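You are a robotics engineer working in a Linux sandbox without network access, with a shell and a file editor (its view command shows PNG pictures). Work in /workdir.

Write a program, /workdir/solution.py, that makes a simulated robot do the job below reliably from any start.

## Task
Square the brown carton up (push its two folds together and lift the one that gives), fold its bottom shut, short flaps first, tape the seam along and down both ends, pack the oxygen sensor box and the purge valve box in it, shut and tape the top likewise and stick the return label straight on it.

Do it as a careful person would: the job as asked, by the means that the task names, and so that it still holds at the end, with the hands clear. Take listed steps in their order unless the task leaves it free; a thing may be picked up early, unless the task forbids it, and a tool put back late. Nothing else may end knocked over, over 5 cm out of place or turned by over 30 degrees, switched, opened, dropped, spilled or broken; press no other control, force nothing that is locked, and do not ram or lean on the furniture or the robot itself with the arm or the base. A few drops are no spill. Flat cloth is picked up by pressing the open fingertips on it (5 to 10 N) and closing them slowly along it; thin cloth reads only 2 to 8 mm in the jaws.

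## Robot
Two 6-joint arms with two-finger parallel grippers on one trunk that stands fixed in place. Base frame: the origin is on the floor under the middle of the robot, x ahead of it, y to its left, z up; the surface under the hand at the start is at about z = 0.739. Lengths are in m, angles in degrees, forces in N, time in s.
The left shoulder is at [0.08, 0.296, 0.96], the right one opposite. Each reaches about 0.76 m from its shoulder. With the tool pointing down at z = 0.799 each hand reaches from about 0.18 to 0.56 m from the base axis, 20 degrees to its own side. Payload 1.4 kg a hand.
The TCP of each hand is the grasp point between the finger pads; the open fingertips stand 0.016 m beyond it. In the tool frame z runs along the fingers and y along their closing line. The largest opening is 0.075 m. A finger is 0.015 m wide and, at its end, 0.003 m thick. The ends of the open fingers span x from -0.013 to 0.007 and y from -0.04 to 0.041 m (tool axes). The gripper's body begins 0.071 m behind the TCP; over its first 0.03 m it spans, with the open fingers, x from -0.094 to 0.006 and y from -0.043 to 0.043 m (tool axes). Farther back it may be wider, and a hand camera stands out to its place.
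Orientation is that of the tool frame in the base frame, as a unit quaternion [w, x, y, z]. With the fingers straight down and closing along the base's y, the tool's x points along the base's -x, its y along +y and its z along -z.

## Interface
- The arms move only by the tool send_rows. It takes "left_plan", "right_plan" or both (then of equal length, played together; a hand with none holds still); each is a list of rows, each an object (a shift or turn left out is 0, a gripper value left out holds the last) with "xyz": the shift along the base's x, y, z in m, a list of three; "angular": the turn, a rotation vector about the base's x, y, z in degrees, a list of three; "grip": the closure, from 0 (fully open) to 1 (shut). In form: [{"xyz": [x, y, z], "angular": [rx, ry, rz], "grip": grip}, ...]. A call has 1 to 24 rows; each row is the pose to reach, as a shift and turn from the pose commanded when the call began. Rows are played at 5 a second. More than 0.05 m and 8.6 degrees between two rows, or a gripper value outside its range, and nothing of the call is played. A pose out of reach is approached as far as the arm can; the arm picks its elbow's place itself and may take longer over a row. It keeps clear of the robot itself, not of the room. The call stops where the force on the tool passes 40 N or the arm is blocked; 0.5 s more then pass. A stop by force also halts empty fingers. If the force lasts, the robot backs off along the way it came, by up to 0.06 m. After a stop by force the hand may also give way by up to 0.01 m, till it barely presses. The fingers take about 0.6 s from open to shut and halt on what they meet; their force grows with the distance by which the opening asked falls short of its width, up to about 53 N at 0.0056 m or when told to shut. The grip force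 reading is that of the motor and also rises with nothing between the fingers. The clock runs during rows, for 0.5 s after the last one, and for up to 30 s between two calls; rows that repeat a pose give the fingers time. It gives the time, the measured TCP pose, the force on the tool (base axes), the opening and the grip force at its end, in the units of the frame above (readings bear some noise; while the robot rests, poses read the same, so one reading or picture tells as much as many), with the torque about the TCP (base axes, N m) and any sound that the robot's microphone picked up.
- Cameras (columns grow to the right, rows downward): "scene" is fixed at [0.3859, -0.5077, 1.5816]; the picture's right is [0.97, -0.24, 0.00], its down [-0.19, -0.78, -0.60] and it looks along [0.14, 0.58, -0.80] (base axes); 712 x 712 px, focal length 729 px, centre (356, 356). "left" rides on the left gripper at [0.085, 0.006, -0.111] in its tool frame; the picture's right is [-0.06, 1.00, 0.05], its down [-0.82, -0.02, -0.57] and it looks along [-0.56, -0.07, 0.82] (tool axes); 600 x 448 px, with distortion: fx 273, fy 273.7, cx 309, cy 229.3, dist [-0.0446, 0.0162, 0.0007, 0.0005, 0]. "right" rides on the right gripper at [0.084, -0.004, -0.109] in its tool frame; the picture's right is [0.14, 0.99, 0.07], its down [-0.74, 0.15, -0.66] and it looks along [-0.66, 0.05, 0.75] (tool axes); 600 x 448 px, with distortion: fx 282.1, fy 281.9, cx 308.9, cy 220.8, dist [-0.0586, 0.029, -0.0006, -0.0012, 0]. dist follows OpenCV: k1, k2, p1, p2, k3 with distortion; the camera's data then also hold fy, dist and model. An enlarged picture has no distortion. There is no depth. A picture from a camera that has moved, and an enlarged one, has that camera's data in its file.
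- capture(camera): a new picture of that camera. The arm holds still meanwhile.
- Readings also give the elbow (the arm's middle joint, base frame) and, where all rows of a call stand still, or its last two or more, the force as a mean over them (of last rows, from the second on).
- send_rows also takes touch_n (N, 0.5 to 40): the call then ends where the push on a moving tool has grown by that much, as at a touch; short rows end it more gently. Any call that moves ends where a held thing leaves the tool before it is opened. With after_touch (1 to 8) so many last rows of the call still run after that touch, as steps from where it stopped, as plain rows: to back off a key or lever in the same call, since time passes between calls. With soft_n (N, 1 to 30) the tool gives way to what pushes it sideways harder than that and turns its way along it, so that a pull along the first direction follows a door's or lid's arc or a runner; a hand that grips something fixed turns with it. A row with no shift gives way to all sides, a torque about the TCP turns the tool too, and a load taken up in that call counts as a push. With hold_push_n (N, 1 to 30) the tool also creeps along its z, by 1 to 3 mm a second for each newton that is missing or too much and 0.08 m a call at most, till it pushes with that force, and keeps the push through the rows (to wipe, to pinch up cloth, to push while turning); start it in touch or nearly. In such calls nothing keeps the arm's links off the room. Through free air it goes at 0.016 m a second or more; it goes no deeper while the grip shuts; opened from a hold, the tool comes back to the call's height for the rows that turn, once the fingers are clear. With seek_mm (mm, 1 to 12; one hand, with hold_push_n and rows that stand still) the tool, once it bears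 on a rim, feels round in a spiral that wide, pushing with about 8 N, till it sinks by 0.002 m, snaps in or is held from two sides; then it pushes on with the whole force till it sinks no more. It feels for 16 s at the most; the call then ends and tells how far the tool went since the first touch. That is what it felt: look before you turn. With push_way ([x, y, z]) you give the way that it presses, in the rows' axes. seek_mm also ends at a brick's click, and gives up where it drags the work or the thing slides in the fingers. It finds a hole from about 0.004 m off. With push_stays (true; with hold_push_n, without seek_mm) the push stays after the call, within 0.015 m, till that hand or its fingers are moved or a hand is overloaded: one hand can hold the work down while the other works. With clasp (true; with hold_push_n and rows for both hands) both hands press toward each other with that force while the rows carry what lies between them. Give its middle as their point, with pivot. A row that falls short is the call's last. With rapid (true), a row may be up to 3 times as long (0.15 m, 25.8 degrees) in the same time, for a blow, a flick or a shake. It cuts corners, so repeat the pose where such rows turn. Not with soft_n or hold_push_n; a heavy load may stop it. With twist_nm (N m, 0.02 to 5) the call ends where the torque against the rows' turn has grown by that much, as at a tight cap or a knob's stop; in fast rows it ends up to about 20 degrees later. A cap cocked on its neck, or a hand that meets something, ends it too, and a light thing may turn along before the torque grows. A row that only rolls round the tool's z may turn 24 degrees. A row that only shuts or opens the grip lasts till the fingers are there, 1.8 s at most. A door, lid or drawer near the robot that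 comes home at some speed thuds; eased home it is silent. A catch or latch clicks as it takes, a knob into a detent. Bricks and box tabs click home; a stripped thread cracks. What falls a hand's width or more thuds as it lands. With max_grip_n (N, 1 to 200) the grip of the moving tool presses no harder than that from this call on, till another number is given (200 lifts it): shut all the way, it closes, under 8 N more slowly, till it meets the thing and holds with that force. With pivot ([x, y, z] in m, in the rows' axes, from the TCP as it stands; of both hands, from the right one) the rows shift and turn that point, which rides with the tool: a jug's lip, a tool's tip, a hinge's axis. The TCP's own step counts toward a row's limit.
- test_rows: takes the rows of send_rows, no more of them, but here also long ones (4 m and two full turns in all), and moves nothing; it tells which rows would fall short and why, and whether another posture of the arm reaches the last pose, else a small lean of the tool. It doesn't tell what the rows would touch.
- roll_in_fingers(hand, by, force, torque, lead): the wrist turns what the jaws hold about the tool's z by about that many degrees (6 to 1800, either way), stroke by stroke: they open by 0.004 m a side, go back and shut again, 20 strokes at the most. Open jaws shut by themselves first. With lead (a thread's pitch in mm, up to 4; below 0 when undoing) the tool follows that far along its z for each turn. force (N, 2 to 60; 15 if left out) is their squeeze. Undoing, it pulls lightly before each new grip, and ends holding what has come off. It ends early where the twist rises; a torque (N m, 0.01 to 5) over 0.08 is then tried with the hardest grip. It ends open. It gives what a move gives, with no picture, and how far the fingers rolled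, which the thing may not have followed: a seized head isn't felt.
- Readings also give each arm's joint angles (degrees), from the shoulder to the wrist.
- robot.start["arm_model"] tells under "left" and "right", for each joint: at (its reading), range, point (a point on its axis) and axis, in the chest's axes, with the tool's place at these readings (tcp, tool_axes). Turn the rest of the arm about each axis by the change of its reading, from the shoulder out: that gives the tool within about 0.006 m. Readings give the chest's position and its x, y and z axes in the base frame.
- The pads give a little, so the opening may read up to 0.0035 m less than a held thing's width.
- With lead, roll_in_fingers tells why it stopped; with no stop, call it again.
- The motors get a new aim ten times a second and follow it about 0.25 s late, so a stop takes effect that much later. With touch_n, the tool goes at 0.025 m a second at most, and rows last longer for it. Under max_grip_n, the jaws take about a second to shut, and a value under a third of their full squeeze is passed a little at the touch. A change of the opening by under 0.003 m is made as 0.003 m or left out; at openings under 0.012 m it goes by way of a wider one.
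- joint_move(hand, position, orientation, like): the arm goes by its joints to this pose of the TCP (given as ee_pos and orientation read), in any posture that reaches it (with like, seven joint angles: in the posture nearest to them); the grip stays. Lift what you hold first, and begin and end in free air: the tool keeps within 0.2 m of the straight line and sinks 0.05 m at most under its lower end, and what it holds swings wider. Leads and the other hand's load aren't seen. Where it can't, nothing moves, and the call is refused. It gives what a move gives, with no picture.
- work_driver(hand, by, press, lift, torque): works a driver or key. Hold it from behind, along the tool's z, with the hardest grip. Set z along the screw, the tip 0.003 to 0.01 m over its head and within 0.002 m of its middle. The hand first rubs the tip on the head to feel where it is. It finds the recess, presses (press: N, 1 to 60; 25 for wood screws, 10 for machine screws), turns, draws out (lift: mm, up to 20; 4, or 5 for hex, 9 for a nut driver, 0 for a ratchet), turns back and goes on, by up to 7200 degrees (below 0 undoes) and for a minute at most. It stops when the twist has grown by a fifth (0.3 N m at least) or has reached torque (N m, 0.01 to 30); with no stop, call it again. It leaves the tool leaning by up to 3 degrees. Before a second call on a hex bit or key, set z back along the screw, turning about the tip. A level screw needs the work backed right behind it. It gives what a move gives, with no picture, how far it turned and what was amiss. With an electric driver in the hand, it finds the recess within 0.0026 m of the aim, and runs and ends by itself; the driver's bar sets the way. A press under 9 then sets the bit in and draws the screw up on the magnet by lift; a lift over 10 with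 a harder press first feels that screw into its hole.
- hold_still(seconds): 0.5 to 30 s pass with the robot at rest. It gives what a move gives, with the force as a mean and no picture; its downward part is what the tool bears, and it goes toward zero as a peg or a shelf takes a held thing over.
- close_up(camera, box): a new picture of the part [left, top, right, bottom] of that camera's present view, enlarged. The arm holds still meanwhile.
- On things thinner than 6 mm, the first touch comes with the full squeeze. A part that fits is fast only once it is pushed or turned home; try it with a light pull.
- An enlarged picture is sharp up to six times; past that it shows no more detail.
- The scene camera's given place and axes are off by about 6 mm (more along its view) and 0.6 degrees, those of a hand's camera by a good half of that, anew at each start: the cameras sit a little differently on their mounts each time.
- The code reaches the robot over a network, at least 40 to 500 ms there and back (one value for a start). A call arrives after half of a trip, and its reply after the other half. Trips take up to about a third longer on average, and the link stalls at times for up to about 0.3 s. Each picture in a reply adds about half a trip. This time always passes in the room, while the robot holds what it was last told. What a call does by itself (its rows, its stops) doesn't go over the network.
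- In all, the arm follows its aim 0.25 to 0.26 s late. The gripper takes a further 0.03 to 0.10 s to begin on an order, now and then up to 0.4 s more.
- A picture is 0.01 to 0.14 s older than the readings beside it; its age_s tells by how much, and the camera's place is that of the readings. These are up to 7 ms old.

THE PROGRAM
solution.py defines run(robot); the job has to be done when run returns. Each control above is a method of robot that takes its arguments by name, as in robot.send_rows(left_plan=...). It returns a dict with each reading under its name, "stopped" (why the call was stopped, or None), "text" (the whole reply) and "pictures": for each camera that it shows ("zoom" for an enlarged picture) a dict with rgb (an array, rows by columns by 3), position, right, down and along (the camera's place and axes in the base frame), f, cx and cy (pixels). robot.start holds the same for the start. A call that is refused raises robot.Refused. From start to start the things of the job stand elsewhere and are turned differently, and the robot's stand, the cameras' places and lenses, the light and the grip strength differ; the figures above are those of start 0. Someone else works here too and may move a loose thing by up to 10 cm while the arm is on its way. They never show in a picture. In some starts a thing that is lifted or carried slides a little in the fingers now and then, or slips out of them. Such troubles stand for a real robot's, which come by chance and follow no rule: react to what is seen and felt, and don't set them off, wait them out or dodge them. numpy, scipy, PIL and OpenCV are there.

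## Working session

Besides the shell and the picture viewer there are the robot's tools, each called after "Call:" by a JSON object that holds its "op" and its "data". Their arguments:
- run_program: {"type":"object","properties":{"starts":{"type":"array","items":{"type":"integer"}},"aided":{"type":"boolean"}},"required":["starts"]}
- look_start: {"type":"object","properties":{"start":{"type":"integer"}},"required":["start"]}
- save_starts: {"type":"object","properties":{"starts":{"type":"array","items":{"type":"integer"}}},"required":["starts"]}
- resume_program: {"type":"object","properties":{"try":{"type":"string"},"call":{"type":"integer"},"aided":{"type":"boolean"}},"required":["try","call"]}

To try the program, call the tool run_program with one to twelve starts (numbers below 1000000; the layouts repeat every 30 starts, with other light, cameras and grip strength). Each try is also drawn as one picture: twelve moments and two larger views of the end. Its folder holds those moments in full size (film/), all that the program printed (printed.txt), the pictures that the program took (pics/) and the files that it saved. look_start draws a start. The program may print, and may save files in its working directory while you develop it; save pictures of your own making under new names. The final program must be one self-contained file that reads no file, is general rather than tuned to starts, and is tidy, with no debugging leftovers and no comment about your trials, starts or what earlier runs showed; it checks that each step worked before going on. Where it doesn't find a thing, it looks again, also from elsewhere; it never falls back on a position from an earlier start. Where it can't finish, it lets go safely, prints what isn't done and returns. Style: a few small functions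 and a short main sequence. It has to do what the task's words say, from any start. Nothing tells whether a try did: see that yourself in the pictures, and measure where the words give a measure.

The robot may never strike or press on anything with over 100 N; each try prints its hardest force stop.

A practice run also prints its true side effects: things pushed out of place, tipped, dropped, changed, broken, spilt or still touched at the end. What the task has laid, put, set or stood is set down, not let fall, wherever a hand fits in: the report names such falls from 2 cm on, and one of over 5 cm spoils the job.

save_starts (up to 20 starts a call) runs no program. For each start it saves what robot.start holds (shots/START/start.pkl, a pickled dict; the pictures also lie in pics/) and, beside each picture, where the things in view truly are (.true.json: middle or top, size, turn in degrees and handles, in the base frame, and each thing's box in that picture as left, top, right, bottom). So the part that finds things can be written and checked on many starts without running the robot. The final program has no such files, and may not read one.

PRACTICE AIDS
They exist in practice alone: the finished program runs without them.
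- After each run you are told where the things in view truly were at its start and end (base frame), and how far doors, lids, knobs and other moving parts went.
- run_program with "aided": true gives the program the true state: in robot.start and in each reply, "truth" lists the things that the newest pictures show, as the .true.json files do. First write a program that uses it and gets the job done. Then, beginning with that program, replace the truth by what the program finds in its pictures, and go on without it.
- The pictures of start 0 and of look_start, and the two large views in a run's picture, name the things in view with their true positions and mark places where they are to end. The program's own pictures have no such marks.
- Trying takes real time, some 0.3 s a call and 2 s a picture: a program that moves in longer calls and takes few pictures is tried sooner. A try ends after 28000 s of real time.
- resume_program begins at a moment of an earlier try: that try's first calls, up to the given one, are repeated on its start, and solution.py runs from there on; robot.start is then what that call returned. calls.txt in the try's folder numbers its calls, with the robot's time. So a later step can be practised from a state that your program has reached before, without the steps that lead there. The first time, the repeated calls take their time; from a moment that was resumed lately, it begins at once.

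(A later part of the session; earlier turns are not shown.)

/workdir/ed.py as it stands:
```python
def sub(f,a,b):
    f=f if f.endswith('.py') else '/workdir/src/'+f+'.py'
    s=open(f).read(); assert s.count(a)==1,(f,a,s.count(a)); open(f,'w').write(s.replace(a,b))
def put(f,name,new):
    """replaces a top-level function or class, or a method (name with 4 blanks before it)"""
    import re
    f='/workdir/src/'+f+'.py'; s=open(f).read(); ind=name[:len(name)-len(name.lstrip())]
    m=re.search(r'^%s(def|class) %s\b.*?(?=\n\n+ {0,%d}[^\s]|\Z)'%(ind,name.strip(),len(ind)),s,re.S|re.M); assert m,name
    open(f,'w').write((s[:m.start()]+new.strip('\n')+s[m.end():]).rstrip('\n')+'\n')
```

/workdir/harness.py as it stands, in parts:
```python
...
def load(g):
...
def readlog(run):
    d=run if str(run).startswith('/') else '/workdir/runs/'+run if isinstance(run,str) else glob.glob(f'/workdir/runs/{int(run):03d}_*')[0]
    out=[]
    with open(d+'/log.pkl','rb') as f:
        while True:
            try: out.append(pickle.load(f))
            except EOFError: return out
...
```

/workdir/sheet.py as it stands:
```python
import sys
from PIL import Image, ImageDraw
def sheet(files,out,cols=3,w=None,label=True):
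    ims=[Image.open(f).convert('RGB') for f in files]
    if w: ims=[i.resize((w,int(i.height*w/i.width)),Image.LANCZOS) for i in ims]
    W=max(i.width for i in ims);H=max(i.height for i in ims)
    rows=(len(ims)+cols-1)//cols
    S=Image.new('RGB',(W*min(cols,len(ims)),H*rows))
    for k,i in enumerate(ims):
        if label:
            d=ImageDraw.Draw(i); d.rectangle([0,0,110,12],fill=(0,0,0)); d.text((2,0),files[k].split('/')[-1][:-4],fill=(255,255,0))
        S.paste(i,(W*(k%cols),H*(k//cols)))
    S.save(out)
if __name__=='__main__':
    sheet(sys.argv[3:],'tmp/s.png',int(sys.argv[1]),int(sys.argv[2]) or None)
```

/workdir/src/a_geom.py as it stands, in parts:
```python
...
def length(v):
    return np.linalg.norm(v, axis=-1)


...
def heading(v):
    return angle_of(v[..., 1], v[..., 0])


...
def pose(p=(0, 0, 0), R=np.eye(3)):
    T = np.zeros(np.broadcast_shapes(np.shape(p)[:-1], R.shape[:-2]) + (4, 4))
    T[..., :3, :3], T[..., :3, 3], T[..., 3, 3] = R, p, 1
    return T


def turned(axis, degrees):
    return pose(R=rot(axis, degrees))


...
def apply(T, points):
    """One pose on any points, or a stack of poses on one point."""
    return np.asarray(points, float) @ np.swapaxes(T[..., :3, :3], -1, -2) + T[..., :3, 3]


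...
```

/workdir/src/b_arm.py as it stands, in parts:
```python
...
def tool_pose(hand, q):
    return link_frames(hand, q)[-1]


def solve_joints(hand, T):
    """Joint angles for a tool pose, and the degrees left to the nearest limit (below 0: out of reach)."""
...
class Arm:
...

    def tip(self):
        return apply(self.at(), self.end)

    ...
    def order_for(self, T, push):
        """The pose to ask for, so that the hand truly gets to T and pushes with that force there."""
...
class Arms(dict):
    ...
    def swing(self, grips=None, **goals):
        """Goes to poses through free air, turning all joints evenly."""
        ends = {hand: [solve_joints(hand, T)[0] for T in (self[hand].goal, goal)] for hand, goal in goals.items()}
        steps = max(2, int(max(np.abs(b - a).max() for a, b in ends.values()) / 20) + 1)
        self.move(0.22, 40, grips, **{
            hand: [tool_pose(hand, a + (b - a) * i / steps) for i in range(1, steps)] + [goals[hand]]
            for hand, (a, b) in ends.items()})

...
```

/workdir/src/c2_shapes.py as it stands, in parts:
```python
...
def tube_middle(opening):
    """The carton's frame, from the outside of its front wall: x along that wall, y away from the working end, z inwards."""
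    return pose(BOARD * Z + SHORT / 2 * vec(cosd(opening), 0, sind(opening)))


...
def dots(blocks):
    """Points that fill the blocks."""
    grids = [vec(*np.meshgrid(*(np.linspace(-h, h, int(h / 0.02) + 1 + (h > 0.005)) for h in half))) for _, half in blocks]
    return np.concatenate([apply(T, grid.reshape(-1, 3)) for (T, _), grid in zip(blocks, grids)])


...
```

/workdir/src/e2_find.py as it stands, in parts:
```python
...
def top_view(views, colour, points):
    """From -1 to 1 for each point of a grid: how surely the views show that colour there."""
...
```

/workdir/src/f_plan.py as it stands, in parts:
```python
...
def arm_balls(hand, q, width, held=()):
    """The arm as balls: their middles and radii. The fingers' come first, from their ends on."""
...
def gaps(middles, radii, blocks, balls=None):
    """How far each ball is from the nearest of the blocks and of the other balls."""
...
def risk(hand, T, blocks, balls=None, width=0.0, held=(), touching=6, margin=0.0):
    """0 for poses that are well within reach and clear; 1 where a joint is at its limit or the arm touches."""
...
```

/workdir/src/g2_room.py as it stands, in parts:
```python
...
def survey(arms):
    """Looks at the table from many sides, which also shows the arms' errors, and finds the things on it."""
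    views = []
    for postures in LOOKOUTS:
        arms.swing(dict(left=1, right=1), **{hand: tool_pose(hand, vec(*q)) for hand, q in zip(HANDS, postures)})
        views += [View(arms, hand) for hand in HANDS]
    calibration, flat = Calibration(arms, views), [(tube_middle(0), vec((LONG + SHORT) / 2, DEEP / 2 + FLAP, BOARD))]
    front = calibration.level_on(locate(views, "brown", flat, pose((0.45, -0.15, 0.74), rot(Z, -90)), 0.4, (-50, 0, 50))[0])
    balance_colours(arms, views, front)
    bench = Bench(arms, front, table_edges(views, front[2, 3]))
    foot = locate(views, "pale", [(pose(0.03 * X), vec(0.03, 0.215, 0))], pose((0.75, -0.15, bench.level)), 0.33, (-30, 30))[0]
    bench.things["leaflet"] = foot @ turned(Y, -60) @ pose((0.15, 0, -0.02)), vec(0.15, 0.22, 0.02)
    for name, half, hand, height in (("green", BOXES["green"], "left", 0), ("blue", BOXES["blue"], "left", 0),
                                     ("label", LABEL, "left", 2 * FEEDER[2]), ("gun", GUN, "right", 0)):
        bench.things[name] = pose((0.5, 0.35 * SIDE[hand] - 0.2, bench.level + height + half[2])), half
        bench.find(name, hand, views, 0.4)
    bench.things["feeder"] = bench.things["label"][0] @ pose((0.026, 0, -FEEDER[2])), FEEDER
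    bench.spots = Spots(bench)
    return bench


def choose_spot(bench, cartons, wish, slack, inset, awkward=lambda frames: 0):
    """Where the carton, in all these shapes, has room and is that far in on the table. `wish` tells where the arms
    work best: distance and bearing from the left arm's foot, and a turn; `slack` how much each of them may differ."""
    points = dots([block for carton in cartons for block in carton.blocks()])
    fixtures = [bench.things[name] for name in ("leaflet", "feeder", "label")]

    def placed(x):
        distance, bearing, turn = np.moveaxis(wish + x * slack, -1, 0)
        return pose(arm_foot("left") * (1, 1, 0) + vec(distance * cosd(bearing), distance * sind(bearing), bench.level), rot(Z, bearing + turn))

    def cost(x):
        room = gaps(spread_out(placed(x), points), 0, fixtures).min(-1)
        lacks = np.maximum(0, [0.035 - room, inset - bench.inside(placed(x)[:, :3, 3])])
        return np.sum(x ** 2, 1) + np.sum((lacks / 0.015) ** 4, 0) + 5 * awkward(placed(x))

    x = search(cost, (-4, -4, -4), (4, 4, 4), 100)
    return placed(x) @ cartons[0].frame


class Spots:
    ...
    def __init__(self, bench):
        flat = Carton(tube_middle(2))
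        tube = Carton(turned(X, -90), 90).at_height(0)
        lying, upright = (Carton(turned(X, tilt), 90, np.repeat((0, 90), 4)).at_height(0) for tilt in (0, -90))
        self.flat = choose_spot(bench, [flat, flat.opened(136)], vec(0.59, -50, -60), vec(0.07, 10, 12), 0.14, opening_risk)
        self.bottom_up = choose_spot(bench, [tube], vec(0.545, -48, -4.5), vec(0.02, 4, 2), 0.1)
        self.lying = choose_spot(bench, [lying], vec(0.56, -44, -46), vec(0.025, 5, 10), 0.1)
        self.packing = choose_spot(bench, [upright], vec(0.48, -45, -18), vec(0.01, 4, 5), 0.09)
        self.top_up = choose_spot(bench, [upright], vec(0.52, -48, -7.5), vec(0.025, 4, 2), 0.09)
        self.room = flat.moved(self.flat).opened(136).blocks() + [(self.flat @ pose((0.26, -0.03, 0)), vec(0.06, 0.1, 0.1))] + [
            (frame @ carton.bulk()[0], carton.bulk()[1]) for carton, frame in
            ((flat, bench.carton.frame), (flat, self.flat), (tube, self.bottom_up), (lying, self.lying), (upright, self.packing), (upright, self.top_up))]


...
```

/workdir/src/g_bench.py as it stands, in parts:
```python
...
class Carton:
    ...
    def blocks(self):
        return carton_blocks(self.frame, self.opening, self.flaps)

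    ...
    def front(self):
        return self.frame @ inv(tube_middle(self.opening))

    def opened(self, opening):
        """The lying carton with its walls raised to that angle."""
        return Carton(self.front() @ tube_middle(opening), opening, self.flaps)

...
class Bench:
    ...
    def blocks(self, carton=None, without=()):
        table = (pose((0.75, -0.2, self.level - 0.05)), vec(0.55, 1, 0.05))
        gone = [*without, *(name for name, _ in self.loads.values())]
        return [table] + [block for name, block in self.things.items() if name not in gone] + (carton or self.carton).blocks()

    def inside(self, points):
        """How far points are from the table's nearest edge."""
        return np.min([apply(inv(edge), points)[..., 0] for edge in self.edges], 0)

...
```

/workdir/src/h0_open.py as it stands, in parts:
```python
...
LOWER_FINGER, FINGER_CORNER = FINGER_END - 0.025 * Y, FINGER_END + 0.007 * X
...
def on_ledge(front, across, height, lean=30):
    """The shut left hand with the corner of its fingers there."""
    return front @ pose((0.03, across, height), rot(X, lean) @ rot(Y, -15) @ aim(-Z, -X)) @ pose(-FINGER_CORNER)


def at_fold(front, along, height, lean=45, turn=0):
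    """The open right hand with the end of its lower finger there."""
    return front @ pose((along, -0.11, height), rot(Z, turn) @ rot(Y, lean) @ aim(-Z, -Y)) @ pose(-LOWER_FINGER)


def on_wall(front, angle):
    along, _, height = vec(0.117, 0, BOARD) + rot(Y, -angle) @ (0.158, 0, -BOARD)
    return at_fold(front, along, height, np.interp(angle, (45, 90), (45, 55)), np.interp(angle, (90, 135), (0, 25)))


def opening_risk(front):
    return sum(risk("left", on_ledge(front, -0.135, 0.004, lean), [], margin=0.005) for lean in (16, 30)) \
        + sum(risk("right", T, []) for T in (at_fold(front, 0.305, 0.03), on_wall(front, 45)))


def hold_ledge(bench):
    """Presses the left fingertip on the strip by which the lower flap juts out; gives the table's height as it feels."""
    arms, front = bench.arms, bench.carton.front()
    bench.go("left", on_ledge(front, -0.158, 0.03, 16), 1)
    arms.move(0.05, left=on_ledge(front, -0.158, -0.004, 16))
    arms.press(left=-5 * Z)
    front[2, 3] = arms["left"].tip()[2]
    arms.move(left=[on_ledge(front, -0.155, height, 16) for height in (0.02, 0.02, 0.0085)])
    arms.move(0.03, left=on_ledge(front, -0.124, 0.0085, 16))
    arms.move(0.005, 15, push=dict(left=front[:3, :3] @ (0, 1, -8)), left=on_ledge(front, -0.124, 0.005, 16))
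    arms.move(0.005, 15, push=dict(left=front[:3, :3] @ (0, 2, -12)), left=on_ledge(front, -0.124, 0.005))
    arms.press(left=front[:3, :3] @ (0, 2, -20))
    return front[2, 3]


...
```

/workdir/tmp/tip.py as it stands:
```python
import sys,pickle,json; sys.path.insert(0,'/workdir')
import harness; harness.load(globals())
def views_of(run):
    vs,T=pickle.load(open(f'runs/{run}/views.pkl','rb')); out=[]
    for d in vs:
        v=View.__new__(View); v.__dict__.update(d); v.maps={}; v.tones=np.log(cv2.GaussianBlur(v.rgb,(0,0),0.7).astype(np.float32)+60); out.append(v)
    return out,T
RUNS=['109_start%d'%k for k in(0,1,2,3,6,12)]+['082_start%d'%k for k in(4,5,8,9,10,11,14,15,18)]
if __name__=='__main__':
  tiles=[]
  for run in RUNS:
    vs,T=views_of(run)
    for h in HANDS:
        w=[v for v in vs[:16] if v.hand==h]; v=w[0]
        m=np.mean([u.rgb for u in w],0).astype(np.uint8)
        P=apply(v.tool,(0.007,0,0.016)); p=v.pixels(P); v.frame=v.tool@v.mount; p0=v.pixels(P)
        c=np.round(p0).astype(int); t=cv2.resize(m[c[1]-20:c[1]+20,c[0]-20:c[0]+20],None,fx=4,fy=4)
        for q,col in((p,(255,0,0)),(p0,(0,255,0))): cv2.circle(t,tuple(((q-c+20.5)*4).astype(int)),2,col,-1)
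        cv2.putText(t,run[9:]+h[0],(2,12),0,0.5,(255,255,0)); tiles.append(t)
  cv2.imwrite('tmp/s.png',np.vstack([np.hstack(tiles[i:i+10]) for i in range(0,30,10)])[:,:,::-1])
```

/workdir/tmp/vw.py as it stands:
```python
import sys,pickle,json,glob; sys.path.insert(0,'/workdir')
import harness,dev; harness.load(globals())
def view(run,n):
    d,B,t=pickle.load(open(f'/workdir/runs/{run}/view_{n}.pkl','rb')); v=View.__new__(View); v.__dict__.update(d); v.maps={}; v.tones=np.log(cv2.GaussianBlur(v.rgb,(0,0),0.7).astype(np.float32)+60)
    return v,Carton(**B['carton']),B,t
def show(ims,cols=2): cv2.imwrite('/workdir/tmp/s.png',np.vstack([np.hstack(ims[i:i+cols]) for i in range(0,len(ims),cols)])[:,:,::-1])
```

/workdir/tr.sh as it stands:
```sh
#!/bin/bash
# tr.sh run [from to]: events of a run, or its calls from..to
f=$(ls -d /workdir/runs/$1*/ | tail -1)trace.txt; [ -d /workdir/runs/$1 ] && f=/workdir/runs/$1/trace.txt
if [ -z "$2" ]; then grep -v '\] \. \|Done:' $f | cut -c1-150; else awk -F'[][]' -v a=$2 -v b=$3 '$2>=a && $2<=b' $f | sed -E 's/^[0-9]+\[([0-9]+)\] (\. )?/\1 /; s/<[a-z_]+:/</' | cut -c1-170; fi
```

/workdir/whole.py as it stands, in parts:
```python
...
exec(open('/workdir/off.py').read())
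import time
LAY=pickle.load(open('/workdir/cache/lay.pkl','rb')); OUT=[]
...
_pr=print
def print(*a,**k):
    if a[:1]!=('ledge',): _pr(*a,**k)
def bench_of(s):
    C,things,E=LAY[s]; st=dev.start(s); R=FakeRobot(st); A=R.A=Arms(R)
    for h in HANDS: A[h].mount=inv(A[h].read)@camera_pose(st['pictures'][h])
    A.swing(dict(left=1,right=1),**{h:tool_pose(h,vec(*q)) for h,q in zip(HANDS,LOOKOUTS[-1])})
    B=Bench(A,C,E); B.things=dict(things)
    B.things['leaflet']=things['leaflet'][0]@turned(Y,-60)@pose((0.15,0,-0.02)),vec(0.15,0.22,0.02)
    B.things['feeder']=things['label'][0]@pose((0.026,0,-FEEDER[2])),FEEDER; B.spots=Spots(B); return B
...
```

```bash
cd /workdir && cat > addlay.py <<'E'
exec(open('/workdir/tmp/vw.py').read())
LAY=pickle.load(open('/workdir/cache/lay.pkl','rb'))
for f in sorted(glob.glob('/workdir/runs/1[0-9][0-9]_start*/step_0.pkl')):
    s=int(f.split('_start')[1].split('/')[0])%30; n,d,a=pickle.load(open(f,'rb')); t=dict(d['things'])
    if int(f.split('/')[-2][:3])<109: continue
    t['leaflet']=t['leaflet'][0]@inv(turned(Y,-60)@pose((0.15,0,-0.02))),None; LAY[s]=Carton(**d['carton']).front(),t,d['edges']
pickle.dump(LAY,open('/workdir/cache/lay.pkl','wb'))
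E
python3 addlay.py; sed -i 's/st=dev.start(s); R=Fake/st=dev.start(s%20); R=Fake/' whole.py
cat > tmp/sp.py <<'E'
__name__='x'
exec(open('/workdir/whole.py').read())
for s in sorted(LAY):
    B=bench_of(s); F=Carton(B.spots.flat).front(); T=B.things
    def tr(h,P): 
        q,sp=solve_joints(h,P); m,r=arm_balls(h,q,0.0); return gaps(m,r,TRUNK).min()*1000,sp
    l=np.min([tr('left',on_ledge(F,y,0.004,a)) for y,a in((-0.15,16),(-0.135,30))],0); r=np.min([tr('right',P) for P in(at_fold(F,0.285,0.002),on_wall(F,20),on_wall(F,45),on_wall(F,90),on_wall(F,135))],0)
    pts=dots(Carton(B.spots.flat).blocks()+Carton(B.spots.flat).opened(136).blocks())
    L=LAY[s][1]['leaflet'][0]
    _pr('%2d edge %.2f leaf %.2f %.2f %3.0f feed %.2f %5.2f | spot %.2f %.2f %4.0f | trunk,spare L %3.0f %2.0f R %3.0f %2.0f | ledge in %3.0f gap %3.0f %3.0f'%(s,0.4-B.inside(vec(0.4,-0.2,0.74)),*L[:2,3],heading(L[:3,0]),*T['feeder'][0][:2,3],*F[:2,3],heading(F[:3,0]),*l,*r,1000*B.inside(apply(F,(0.03,-0.137,0))),*[1000*gaps(pts,0,[T[k] for k in ks]).min() for ks in(['leaflet'],['feeder','label'])]))
E
python3 tmp/sp.py
```

```text
 0 edge 0.29 leaf 0.73 -0.06   5 feed 0.60  0.26 | spot 0.46 -0.16 -107 | trunk,spare L  36 45 R  -2 30 | ledge in  31 gap 106 126
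 1 edge 0.22 leaf 0.57 -0.29 -10 feed 0.58  0.04 | spot 0.42 -0.21 -108 | trunk,spare L   7 27 R  23 21 | ledge in  59 gap  15  16
 2 edge 0.26 leaf 0.74 -0.28   0 feed 0.62  0.08 | spot 0.45 -0.20 -108 | trunk,spare L  28 26 R  19 25 | ledge in  55 gap 115  28
 3 edge 0.21 leaf 0.64 -0.39 -20 feed 0.63 -0.05 | spot 0.42 -0.28 -123 | trunk,spare L  19 19 R  17 23 | ledge in  91 gap  87  23
 4 edge 0.30 leaf 0.72 -0.13  25 feed 0.60  0.22 | spot 0.46 -0.15 -106 | trunk,spare L  27 48 R  -1 32 | ledge in  28 gap  48  88
 5 edge 0.29 leaf 0.75 -0.16   0 feed 0.66  0.19 | spot 0.46 -0.15 -106 | trunk,spare L  32 47 R  -1 31 | ledge in  22 gap 126  89
 6 edge 0.26 leaf 0.96 0.10   0 feed 0.66  0.05 | spot 0.44 -0.09  -89 | trunk,spare L  25 46 R  63 19 | ledge in  41 gap 387  28
 7 edge 0.31 leaf 0.77 -0.31   0 feed 0.65  0.03 | spot 0.44 -0.21 -109 | trunk,spare L  30 26 R  30 20 | ledge in  -2 gap 153  26
 8 edge 0.27 leaf 0.70 -0.33 -15 feed 0.60 -0.02 | spot 0.42 -0.27 -122 | trunk,spare L  24 21 R  13 23 | ledge in  23 gap 120  24
 9 edge 0.32 leaf 0.78 -0.29   0 feed 0.67  0.06 | spot 0.46 -0.20 -105 | trunk,spare L  41 20 R  48 17 | ledge in  -5 gap 157  24
10 edge 0.27 leaf 0.66 -0.34  -5 feed 0.64 -0.03 | spot 0.43 -0.26 -118 | trunk,spare L  25 19 R  30 19 | ledge in  29 gap  59  27
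11 edge 0.34 leaf 0.77 -0.37 -15 feed 0.72 -0.02 | spot 0.49 -0.11  -94 | trunk,spare L  58 37 R  62 21 | ledge in   0 gap 145  25
12 edge 0.26 leaf 0.71 -0.17   5 feed 0.57  0.16 | spot 0.45 -0.16 -108 | trunk,spare L  32 46 R -15 28 | ledge in  51 gap  89  48
14 edge 0.22 leaf 0.67 -0.16   0 feed 0.49  0.12 | spot 0.45 -0.21 -109 | trunk,spare L  28 27 R  22 23 | ledge in  85 gap  56  29
15 edge 0.28 leaf 0.65 -0.30 -10 feed 0.68  0.13 | spot 0.46 -0.14 -105 | trunk,spare L  29 49 R   6 31 | ledge in  27 gap  67  33
16 edge 0.26 leaf 0.64 -0.11  10 feed 0.56  0.20 | spot 0.44 -0.15 -104 | trunk,spare L  28 44 R   8 25 | ledge in  53 gap  27  61
18 edge 0.26 leaf 0.71 -0.24 -10 feed 0.66  0.10 | spot 0.46 -0.18 -111 | trunk,spare L  38 38 R  -8 30 | ledge in  60 gap 105  33
```

```bash
cd /workdir && cat > tmp/t.py <<'E'
exec(open('/workdir/tmp/vw.py').read())
for run in ('118_start4','118_start8','118_start3','118_start5','109_start12'):
    n,d,arms=pickle.load(open(f'runs/{run}/step_2.pkl','rb')); F=Carton(d['spots']['flat']).front(); out=[]
    for h,P,push in (('left',on_ledge(F,-0.158,-0.004,16),-5*Z),('left',on_ledge(F,-0.124,0.005),0*Z),('left',on_ledge(F,-0.124,0.005),-12*Z),('left',on_ledge(F,-0.124,0.005),-20*Z),('right',at_fold(F,0.305,0.03),0*Z),('right',at_fold(F,0.285,0.002),-1.5*Z-3.5*F[:3,0]),('right',on_wall(F,20),0*Z),('right',on_wall(F,45),0*Z),('right',on_wall(F,90),0*Z),('right',on_wall(F,135),0*Z)):
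        a=Arm.__new__(Arm); a.__dict__.update(arms[h]); o=a.order_for(P,push); g=[]
        for T in(P,o): m,r=arm_balls(h,solve_joints(h,T)[0],0.0); x=gaps(m,r,TRUNK); g.append('%d'%(1000*x.min()))
        out.append('/'.join(g)+'(%d)'%x.argmin())
    print(run,*out,arms['left']['zero'].round(1),arms['right']['zero'].round(1))
L=harness.readlog('109_start6'); print([[t['centre'] for t in (l['reply']['truth']['things'] if isinstance(l['reply']['truth'],dict) else l['reply']['truth']) if t['name']=='leaflet'] for l in L[:30] if l['reply'].get('truth')][:3])
E
python3 tmp/t.py
```

```text
118_start4 53/43(30) 36/41(43) 36/19(43) 36/15(43) 21/16(40) 5/-4(40) -1/-3(40) 21/39(40) 63/77(40) 93/94(49) [ 0.8  0.3  0.4 -2.1 -0.9  0. ] [ 0.4  0.2  0.2 -4.1 -1.4 -0.5]
118_start8 25/8(30) 31/13(30) 31/-4(43) 31/-7(43) 45/36(3) 28/14(40) 12/7(40) 22/22(18) 55/66(24) 61/69(40) [ 2.3  0.3  0.4  1.6 -1.1  0.3] [ 2.2  0.2  0.2 -4.3 -1.5 -1.9]
118_start3 21/24(30) 26/31(43) 26/8(43) 26/3(47) 49/52(3) 32/30(40) 16/21(40) 19/29(40) 52/56(40) 55/60(40) [-0.  -0.1  0.3 -1.2  0.   0.2] [-1.3 -0.1  0.3 -0.6 -2.5  2.8]
118_start5 57/54(30) 41/48(43) 41/26(43) 41/22(43) 21/21(40) 5/2(40) -1/4(40) 26/33(40) 69/76(40) 94/94(49) [-0.3 -0.3 -0.   0.8  0.1 -0.5] [ 0.3 -0.4  0.1  1.4  1.7  0.1]
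109_start12 35/23(30) 34/26(35) 34/5(43) 34/-2(43) 1/-1(40) -17/-26(40) -31/-19(40) 26/39(40) 64/79(40) 87/97(40) [ 1.7 -0.2  0.7  1.8  1.9  0.4] [ 1.7 -0.1  0.1 -0.3  0.8 -2.2]
[[], [], []]
```

```bash
cd /workdir && python3 - <<'E'
from ed import *
put('h0_open','at_fold','''
def at_fold(front, along, height, lean=45):
    """The open right hand with the end of its lower finger there."""
    return front @ pose((along, -0.112, height), rot(Z, 20) @ rot(Y, lean) @ aim(-Z, -Y)) @ pose(-LOWER_FINGER)
''')
sub('h0_open',', np.interp(angle, (90, 135), (0, 25)))',')')
put('h0_open','opening_risk','''
def opening_risk(bench, front):
    """0 where the hands have room to square the carton up, and the left one has the table under it."""
    poses = dict(left=[on_ledge(front, -0.152, 0, 16), on_ledge(front, -0.135, 0)],
                 right=[on_wall(front, angle) for angle in (0, 20, 45)])
    return np.maximum(0, 3 - bench.inside(apply(front, (0.03, -0.14, 0))) / 0.012) ** 2 \\
        + sum(risk(hand, bench.arms[hand].as_read(T), [], margin=0.01) for hand in HANDS for T in poses[hand])
''')
s=open('/workdir/src/h0_open.py').read().replace('-0.158,','-0.152,').replace('-0.155,','-0.15,'); open('/workdir/src/h0_open.py','w').write(s)
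sub('b_arm','''    def tip(self):''','''    def as_read(self, T):
        return tool_pose(self.hand, solve_joints(self.hand, inv(self.stand) @ T)[0] - self.zero)

    def tip(self):''')
sub('g2_room','vec(0.59, -50, -60), vec(0.07, 10, 12), 0.14, opening_risk)','''vec(0.6, -50, -60), vec(0.07, 10, 12), 0.14,
                                lambda front: opening_risk(bench, front))''')
sub('/workdir/whole.py','''    A.swing(dict''','''    for f in sorted(glob.glob(f'/workdir/runs/1[0-9][0-9]_start{s}/step_0.pkl'))[-1:]:
        for h,a in pickle.load(open(f,'rb'))[2].items(): A[h].zero,A[h].stand=a['zero'],a['stand']; A[h].goal=A[h].at()
    A.swing(dict''')
sub('/workdir/tmp/sp.py','q,sp=solve_joints(h,P)','q,sp=solve_joints(h,B.arms[h].as_read(P))')
E
python3 tmp/sp.py; ls shots | tr '\n' ' '; grep -l leaflet shots/*/pics/*.true.json | wc -l
```

```text
0 1 10 11 12 13 14 15 16 17 18 19 2 3 4 5 6 7 8 9 3Traceback (most recent call last):
  File "/workdir/tmp/sp.py", line 4, in <module>
    B=bench_of(s); F=Carton(B.spots.flat).front(); T=B.things
  File "<string>", line 32, in bench_of
NameError: name 'glob' is not defined. Did you forget to import 'glob'?
```

```bash
cd /workdir && sed -i 's/^import time$/import time,glob/' whole.py; python3 tmp/sp.py; python3 sheet.py 4 400 $(ls runs/109_start6/pics/*.png | head -19 | tail -16)
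```

```text
 0 edge 0.29 leaf 0.73 -0.06   5 feed 0.60  0.26 | spot 0.47 -0.15 -107 | trunk,spare L  45 46 R  34 15 | ledge in  39 gap  99 116
 1 edge 0.22 leaf 0.57 -0.29 -10 feed 0.58  0.04 | spot 0.42 -0.21 -108 | trunk,spare L  10 26 R  53  9 | ledge in  58 gap  15  15
 2 edge 0.26 leaf 0.74 -0.28   0 feed 0.62  0.08 | spot 0.45 -0.20 -112 | trunk,spare L  33 31 R  35 13 | ledge in  54 gap 111  30
 3 edge 0.21 leaf 0.64 -0.39 -20 feed 0.63 -0.05 | spot 0.41 -0.05  -96 | trunk,spare L   3 60 R  41 20 | ledge in  41 gap 126  14
 4 edge 0.30 leaf 0.72 -0.13  25 feed 0.60  0.22 | spot 0.47 -0.15 -108 | trunk,spare L  39 45 R  31 14 | ledge in  39 gap  39  88
 5 edge 0.29 leaf 0.75 -0.16   0 feed 0.66  0.19 | spot 0.47 -0.15 -108 | trunk,spare L  50 46 R  38 19 | ledge in  39 gap 106  84
 6 edge 0.26 leaf 0.96 0.10   0 feed 0.66  0.05 | spot 0.46 -0.22 -116 | trunk,spare L  45 29 R  31 15 | ledge in  65 gap 300  28
 7 edge 0.31 leaf 0.77 -0.31   0 feed 0.65  0.03 | spot 0.48 -0.23 -118 | trunk,spare L  46 19 R  41 15 | ledge in  37 gap 105  39
 8 edge 0.27 leaf 0.70 -0.33 -15 feed 0.60 -0.02 | spot 0.44 -0.26 -120 | trunk,spare L  26 18 R  45  8 | ledge in  41 gap 108  19
 9 edge 0.32 leaf 0.78 -0.29   0 feed 0.67  0.06 | spot 0.50 -0.21 -115 | trunk,spare L  46 21 R  51 14 | ledge in  38 gap 101  28
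10 edge 0.27 leaf 0.66 -0.34  -5 feed 0.64 -0.03 | spot 0.44 -0.25 -119 | trunk,spare L  37 23 R  43 12 | ledge in  39 gap  49  22
11 edge 0.34 leaf 0.77 -0.37 -15 feed 0.72 -0.02 | spot 0.51 -0.25 -122 | trunk,spare L  35 13 R  34 20 | ledge in  38 gap 114  25
12 edge 0.26 leaf 0.71 -0.17   5 feed 0.57  0.16 | spot 0.46 -0.15 -107 | trunk,spare L  39 43 R  32 13 | ledge in  64 gap  78  41
14 edge 0.22 leaf 0.67 -0.16   0 feed 0.49  0.12 | spot 0.45 -0.22 -114 | trunk,spare L  34 28 R  33 15 | ledge in  92 gap  45  28
15 edge 0.28 leaf 0.65 -0.30 -10 feed 0.68  0.13 | spot 0.47 -0.15 -108 | trunk,spare L  39 46 R  31 19 | ledge in  38 gap  48  45
16 edge 0.26 leaf 0.64 -0.11  10 feed 0.56  0.20 | spot 0.45 -0.18 -108 | trunk,spare L  31 37 R  42 12 | ledge in  54 gap  26  81
18 edge 0.26 leaf 0.71 -0.24 -10 feed 0.66  0.10 | spot 0.46 -0.18 -110 | trunk,spare L  36 38 R  34 16 | ledge in  59 gap 108  32
```

View /workdir/tmp/s.png

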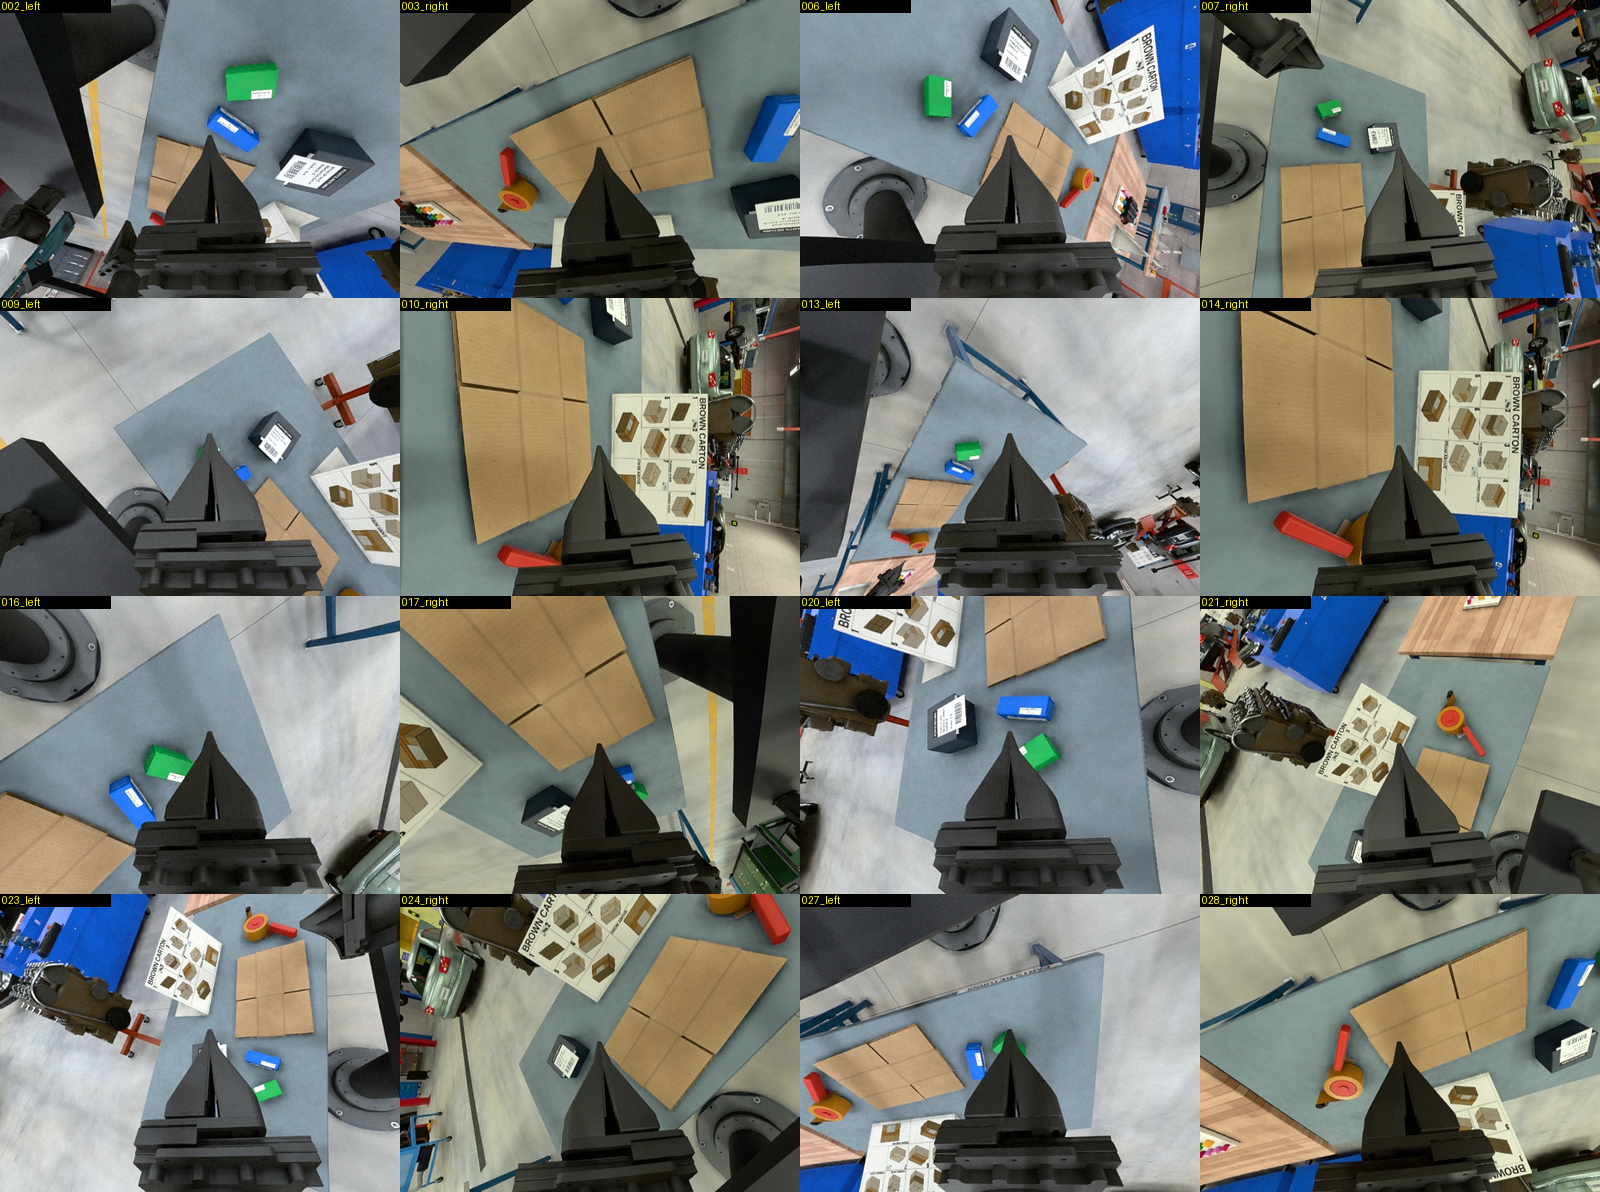

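```bash
cd /workdir && sed -n 1,45p src/e2_find.py; sed -n 70,90p src/e2_find.py; grep -n "def colour_map" -B8 -A14 src/*.py | cut -d- -f3-
```

```text
# ------------------------------------------------------------ finding things

CELL = 0.005
GROUND = vec(*np.mgrid[0.1:1.0:CELL, -1.0:0.7:CELL], 0)


def top_view(views, colour, points):
    """From -1 to 1 for each point of a grid: how surely the views show that colour there."""
    total, count = 0, 0.2
    for view in views:
        pixels = view.pixels(points)
        seen = sample(view.hidden, pixels, 1) == 0
        total, count = total + seen * (2 * sample(view.coloured(colour), pixels) - 1), count + seen
    return cv2.GaussianBlur(total / count, (0, 0), 0.8)


def locate(views, colour, blocks, near, radius, sectors):
    """For each sector of turns: the frame around `near` in which the blocks' plan shows best. The best comes first."""
    plans = [apply(T, corners(CELL / 2 - half, half - CELL / 2)) @ near[:3, :3].T for T, half in blocks]
    layer = top_view(views, colour, GROUND + (near[2, 3] + plans[0][:, 2].max()) * Z)
    reach, afar = int(length(np.array(plans)).max() / CELL) + 5, length(GROUND[..., :2] - near[:2, 3]) > radius

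    def best_place(turn):
        inside = np.zeros((2 * reach + 1,) * 2, np.uint8)
        for plan in plans:
            cells = np.round(apply(turned(Z, turn), plan)[:, 1::-1] / CELL + reach)
            cv2.fillConvexPoly(inside, cv2.convexHull(cells.astype(np.int32)), 1)
        ring = cv2.dilate(inside, cv2.getStructuringElement(cv2.MORPH_ELLIPSE, (9, 9))) - inside
        score = cv2.filter2D(layer, -1, inside / inside.sum() - ring / ring.sum()) - 2 * afar
        return score.max(), turn, GROUND.reshape(-1, 3)[score.argmax()] + near[2, 3] * Z

    found = [best_of(best_place(turn) for turn in range(sector - 25, sector + 35, 5)) for sector in sectors]
    return [pose(place, rot(Z, turn) @ near[:3, :3]) for _, turn, place in sorted(found, key=lambda match: -match[0])]


def nudged(frame, x):
    return pose(frame[:3, 3] + x[..., :3], rot(Z, x[..., 3]) @ frame[:3, :3])


def looks_of(name, half):
    """The colour by which a thing is known, and its parts that have it."""
    return {"gun": ("red", GUN_RED), "label": ("white", LABEL_WHITE)}.get(name, (name, [(np.eye(4), 0.98 * half)]))


def table_edges(views, level):
    """Frames on the table's near, left and right edge, with x onto the table."""
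    layer = top_view(views, "grey", GROUND + level * Z)

    def edge(rough, shift, turn, first, last):
        def frames(x):
            return rough @ pose(x[..., :1] * X, rot(Z, x[..., 1]))

        def greyness(x, inwards):
            points = np.stack([apply(frames(x), (inwards, y, 0)) for y in np.linspace(first, last, 40)], 1)
            return sample(layer, (points - GROUND[0, 0])[..., 1::-1] / CELL, -0.5).mean(1)

        return frames(search(lambda x: sum(greyness(x, -d) - greyness(x, d) for d in (0.008, 0.016)), (-shift, -turn), (shift, turn)))

    near = edge(pose((0.29, 0, level)), 0.15, 25, -0.6, 0.4)
    return [near, edge(near @ pose((0.15, 0.5, 0), rot(Z, -90)), 0.25, 1, -0.13, 0.13),
            edge(near @ pose((0.15, -0.85, 0), rot(Z, 90)), 0.2, 1, -0.13, 0.13)]


# ------------------------------------------------- fitting shapes to pictures

src/e_fit.py:5:def colour_map(view, colour):
    """From 0 to 1 for each pixel: how well it has that colour."""
    r, g, b = (np.log(cv2.GaussianBlur(view.rgb, (0, 0), 0.8).astype(np.float32) + 6) - view.cast).transpose(2, 0, 1)
    margins = {"brown": (r - b - 0.3, 2 * (g - b - 0.1), 0.75 - r + g, 2 * (r - g + 0.02), r - 3.7),
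               "blue": (b - r - 0.75, 2 * (b - g - 0.2)),
               "green": (g - r - 0.55, 2 * (g - b - 0.15)),
               "red": (r - b - 0.6, r - 2 * g + b),
               "white": (g - 5.15, 2 * (0.2 - r + b), 2 * (0.13 + r - b)),
               "pale": (g - 4.6, 3 * (0.12 - r + g), 3 * (r - b + 0.05)),
               "grey": (g - 3.9, 3 * (b - r - 0.05), 0.6 - b + r)}[colour]
    likeness = np.clip(0.5 + 4 * np.min(margins, axis=0), 0, 1)
    if colour in BOXES:
        for blob in cv2.findContours((likeness > 0.8).astype(np.uint8), cv2.RETR_EXTERNAL, cv2.CHAIN_APPROX_SIMPLE)[0]:
            cv2.fillConvexPoly(likeness, cv2.convexHull(blob), 1)
    return likeness
```

```bash
cd /workdir && cat > tmp/t.py <<'E'
exec(open('/workdir/tmp/vw.py').read())
LAY=pickle.load(open('/workdir/cache/lay.pkl','rb'))
for s in sorted(LAY):
    C,t,E=LAY[s]; d=inv(E[0])@t['leaflet'][0]; print(s,'%.0f'%heading(E[0][:3,0]),d[:2,3].round(2),'%.0f'%heading(d[:3,0]),(inv(E[0])@E[1])[1,3].round(2),(inv(E[0])@E[2])[1,3].round(2),end=' | ')
exec(open('/workdir/tmp/tip.py').read().split("if __name__")[0])
ims=[]
for run in ('109_start6','109_start1','118_start2','118_start7','109_start0','118_start3'):
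    vs,T=views_of(run); n,d,a=pickle.load(open(f'runs/{run}/step_0.pkl','rb'))
    ims.append(np.uint8(127+127*np.stack([top_view(vs,c,GROUND+d['level']*Z) for c in('pale','brown','grey')],-1))[::-1,::-1])
show([cv2.resize(i,None,fx=1.4,fy=1.4) for i in ims],3)
E
python3 tmp/t.py
```

```text
0 3 [ 0.45 -0.08] 2 0.56 -0.73 | 1 -8 [ 0.36 -0.24] -2 0.39 -0.91 | 2 1 [ 0.48 -0.29] -1 0.4 -0.9 | 3 -14 [ 0.47 -0.28] -6 0.37 -0.93 | 4 8 [ 0.43 -0.19] 17 0.5 -0.79 | 5 -5 [ 0.45 -0.12] 5 0.48 -0.81 | 6 -4 [0.69 0.14] 4 0.39 -0.9 | 7 3 [ 0.46 -0.33] -3 0.37 -0.92 | 8 -9 [ 0.45 -0.27] -6 0.36 -0.93 | 9 -2 [ 0.46 -0.27] 2 0.39 -0.9 | 10 -6 [ 0.4 -0.3] 1 0.38 -0.91 | 11 -14 [ 0.46 -0.27] -1 0.38 -0.92 | 12 3 [ 0.46 -0.19] 2 0.46 -0.83 | 14 -4 [ 0.45 -0.13] 4 0.4 -0.89 | 15 -8 [ 0.37 -0.25] -2 0.48 -0.81 | 16 5 [ 0.39 -0.15] 5 0.45 -0.85 | 18 -9 [ 0.46 -0.17] -1 0.46 -0.82 | 
```

View /workdir/tmp/s.png

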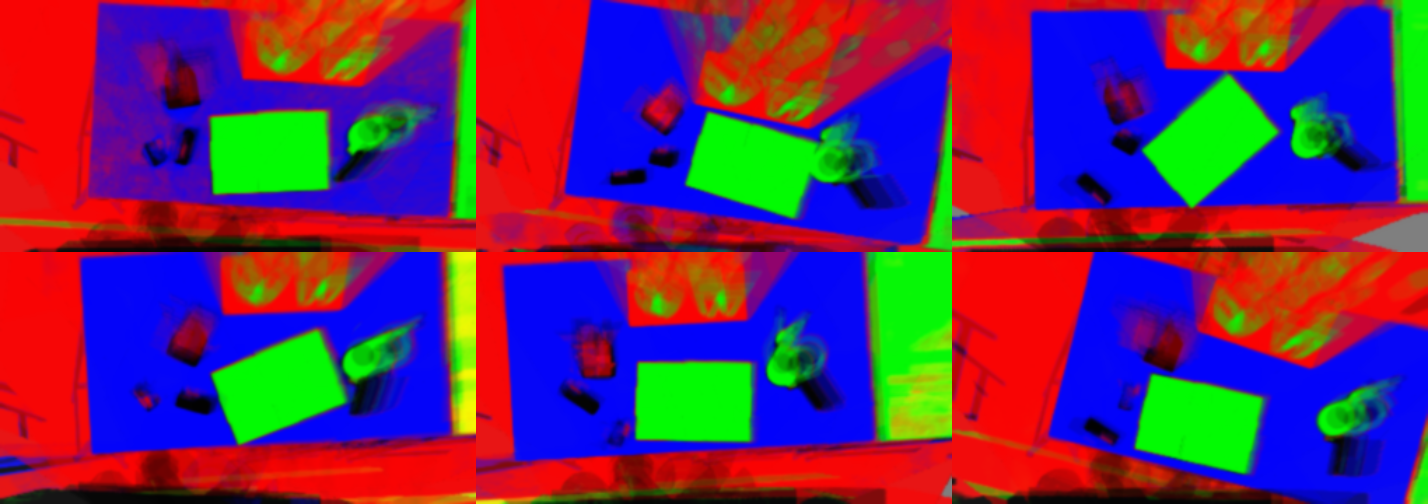

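```bash
cd /workdir && python3 - <<'E'
from ed import *
sub('g2_room','pose((0.75, -0.15, bench.level)), 0.33, (-30, 30))[0]','bench.edges[0] @ pose((0.42, -0.22, 0)), 0.23, (0,))[0]')
sub('g2_room','(-4, -4, -4), (4, 4, 4), 100)','(-4, -4, -4), (4, 4, 4), 250)')
E
cat > tmp/t.py <<'E'
__name__='x'
exec(open('/workdir/whole.py').read())
for s,F in ((1,pose((0.42,-0.21,0.737),rot(Z,-108))),(8,pose((0.44,-0.26,0.745),rot(Z,-120))),(12,pose((0.46,-0.15,0.75),rot(Z,-107)))):
  B=bench_of(s); a=B.arms['left']; F[2,3]=B.level
  for roll in (0,10,20):
    row=[]
    for sw in (-25,-15,-5):
      def L(y,lean): return F @ pose((0.03, y, 0.003), rot(X, lean) @ rot(Y, sw)@rot(Z,roll) @ aim(-Z, -X)) @ pose(-FINGER_CORNER)
      g=[]
      for P,f in((L(-0.152,16),5),(L(-0.135,30),0),(L(-0.135,30),20)):
        q,sp=solve_joints('left',a.order_for(P,-f*Z)); m,r=arm_balls('left',q,0.0); x=gaps(m,r,TRUNK); g.append('%d(%d)'%(1000*x.min(),x.argmin()))
      m,r=arm_balls('left',solve_joints('left',L(-0.135,30))[0],0.0)
      c=min(gaps(m[8:],r[8:],[b for k,b in enumerate(Carton(F@tube_middle(o),o).blocks()) if k>2]).min() for o in range(5,136,10))
      m2,r2=arm_balls('right',solve_joints('right',on_wall(F,138))[0],0.05)
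      row.append(' '.join(g)+' sp%d c%d a%d'%(sp,1000*c,1000*(length(m[:,None]-m2)-r[:,None]-r2).min()))
    _pr(s,roll,' | '.join(row))
E
python3 tmp/t.py
```

```text
1 0 23(30) 19(35) -12(43) sp59 c1 a24 | 22(30) 7(35) -18(43) sp44 c0 a-6 | 14(48) -2(35) -22(43) sp23 c0 a-22
1 10 41(30) 27(35) -5(43) sp58 c-3 a21 | 32(30) 15(35) -11(43) sp42 c-4 a-11 | 6(48) 5(35) -15(43) sp22 c-10 a-31
1 20 55(30) 36(35) 2(43) sp58 c-15 a14 | 42(49) 24(35) -3(43) sp41 c-16 a-12 | 0(48) 14(35) -8(43) sp20 c-18 a-40
8 0 26(30) 27(30) 7(43) sp55 c1 a24 | 21(30) 19(30) -5(43) sp41 c0 a-2 | 1(48) 7(35) -17(47) sp24 c0 a-30
8 10 44(30) 35(30) 14(47) sp52 c-3 a21 | 29(30) 28(30) 1(43) sp38 c-4 a-4 | -15(48) 15(35) -10(47) sp22 c-10 a-37
8 20 48(49) 45(30) 21(47) sp49 c-15 a14 | 33(49) 38(30) 8(43) sp36 c-16 a-3 | -14(48) 23(35) -3(47) sp19 c-18 a-39
12 0 53(30) 42(43) 11(43) sp65 c1 a24 | 49(30) 36(35) 6(43) sp63 c0 a-6 | 48(30) 26(35) 2(43) sp47 c0 a-26
12 10 71(30) 50(43) 18(43) sp66 c-3 a21 | 61(30) 45(35) 13(43) sp62 c-4 a-9 | 48(49) 35(35) 9(43) sp45 c-10 a-35
12 20 71(49) 58(43) 26(43) sp66 c-15 a14 | 60(49) 54(35) 20(43) sp62 c-16 a-9 | 47(49) 43(35) 17(43) sp44 c-18 a-42
```

```bash
cd /workdir && python3 - <<'E'
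from ed import *
put('h0_open','at_fold','''
def at_fold(front, along, height, lean=45, turn=15):
    """The open right hand with the end of its lower finger there."""
    return front @ pose((along, -0.112, height), rot(Z, turn) @ rot(Y, lean) @ aim(-Z, -Y)) @ pose(-LOWER_FINGER)
''')
sub('h0_open','np.interp(angle, (45, 90), (45, 55)))','np.interp(angle, (45, 90), (45, 55)), np.interp(angle, (90, 135), (15, 25)))')
sub('h0_open','rot(Y, -15) @ aim','rot(Y, -26) @ rot(Z, 6) @ aim')
sub('h0_open','(0, 2, -20)','(0, 2, -18)')
E
python3 tmp/sp.py | cut -c1-2,47-; ./tr.sh 118_start2 527 534 | sed 's/off [-0-9 ,]* op [0-9]* fl [0-9 ]*|//'; for s in 4 5; do grep "peel_label\|found label" runs/118_start$s/trace.txt | sed 's/off [-0-9 ,]* op [0-9]* fl [0-9 ]*|//' | tail -6| cut -c1-100; done
```

```text
 026 | spot 0.47 -0.15 -107 | trunk,spare L  53 58 R  32 17 | ledge in  42 gap  97 120
 104 | spot 0.41 -0.21 -110 | trunk,spare L  19 47 R  37 15 | ledge in  51 gap  18  18
 208 | spot 0.45 -0.20 -110 | trunk,spare L  35 47 R  32 14 | ledge in  46 gap 120  31
 305 | spot 0.41 -0.27 -122 | trunk,spare L  28 32 R  24 14 | ledge in  82 gap  96  25
 422 | spot 0.47 -0.15 -106 | trunk,spare L  48 58 R  32 16 | ledge in  43 gap  37  85
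 519 | spot 0.47 -0.15 -107 | trunk,spare L  57 58 R  36 21 | ledge in  39 gap 108  88
 65 | spot 0.44 -0.21 -113 | trunk,spare L  34 46 R  32 15 | ledge in  40 gap 331  31
 703 | spot 0.48 -0.22 -115 | trunk,spare L  59 34 R  38 17 | ledge in  38 gap 108  27
 802 | spot 0.44 -0.28 -125 | trunk,spare L  35 23 R  26 12 | ledge in  38 gap 101  27
 906 | spot 0.50 -0.22 -112 | trunk,spare L  51 28 R  65 13 | ledge in  40 gap 103  28
1003 | spot 0.44 -0.26 -119 | trunk,spare L  47 30 R  48 13 | ledge in  39 gap  50  26
1102 | spot 0.50 -0.25 -115 | trunk,spare L  35 14 R  62 13 | ledge in  37 gap 127  24
1216 | spot 0.47 -0.15 -107 | trunk,spare L  50 56 R  31 16 | ledge in  72 gap  72  40
1412 | spot 0.44 -0.21 -110 | trunk,spare L  34 46 R  32 16 | ledge in  83 gap  56  28
1513 | spot 0.47 -0.16 -107 | trunk,spare L  47 59 R  32 21 | ledge in  41 gap  48  45
1620 | spot 0.44 -0.18 -107 | trunk,spare L  33 56 R  32 16 | ledge in  51 gap  28  79
1810 | spot 0.46 -0.18 -109 | trunk,spare L  41 52 R  32 18 | ledge in  56 gap 113  29
527 found label 0.89 label off -1 0 -5, 1 tilt 0
527 cost plan_label_grasp [-46.42  31.18  -0.52] 0.60
528 go:152<49  16 10 69 F 1 -1 0 ; 0 -1 -1 F -2 2 0 
529 go:152<49  -1 0 1 F 0 1 0 ; 0 -1 -1 F -2 2 1 
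530 peel_label:50<64  -1 0 2 F -2 1 2 ; 0 -1 -1 F -2 1 2 
531 ! [531] STOPPED stopped in row 1 (left hand): the force on the tool passed its limit at 47 N (the readings are from after the stop); the commanded pose is now the mea
531 peel_label:53<64  6 -2 19 F 0 0 1 ; -1 -1 -1 F 0 1 -1 
531 ! Trouble: stopped in row 1 (left hand): the force on the tool passed its limit at 47 N (the readings are from after the stop)
532 let_go:25  -2 2 -4 F -2 0 2 ; 0 0 0 F -1 0 0 
533 let_go:32  0 0 -3 F 0 0 2 ; 0 0 0 F 1 0 0 
534 let_go:34  -5 2 -9 F 1 0 -3 ; 0 0 0 F 0 1 0 
11[587] . go:152<peel_label:49  7 -29 -14 F 0 0 1 ; -3 -1 -2 F -2 -1 0 
11[588] . go:152<peel_label:49  -1 0 -1 F 1 -1 1 ; -3 -1 -2 F -2 0 -1 
11[589] . peel_label:50<stick_label:64  0 -1 1 F -3 0 2 ; -3 -1 -2 F -3 0 0 
11[590] . peel_label:53<stick_label:64  4 -2 12 F -2 1 2 ; -2 -1 -2 F -2 0 0 
11[591] . peel_label:56<stick_label:64  1 -1 2 F 0 0 -2 ; -2 -1 -2 F -3 -1 -1 
11[629] found label 0.89 label off -1 0 -1, 0 tilt 1
11[637] . go:152<peel_label:49  -20 -19 -6 F 2 0 1 ; -1 0 0 F -2 0 0 
11[638] . go:152<peel_label:49  -1 -1 2 F 1 1 0 ; -1 0 0 F -1 1 0 
11[639] . peel_label:50<stick_label:64  -1 0 0 F -3 0 2 ; -1 0 0 F -2 0 0 
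11[640] . peel_label:53<stick_label:64  6 0 13 F 0 0 1 ; 0 0 0 F -1 1 0 
11[641] . peel_label:56<stick_label:64  -2 0 -1 F 1 -1 -2 ; 0 0 0 F -2 1 0 
11[679] found label 0.89 label off 1 1 0, -0 tilt 0
```

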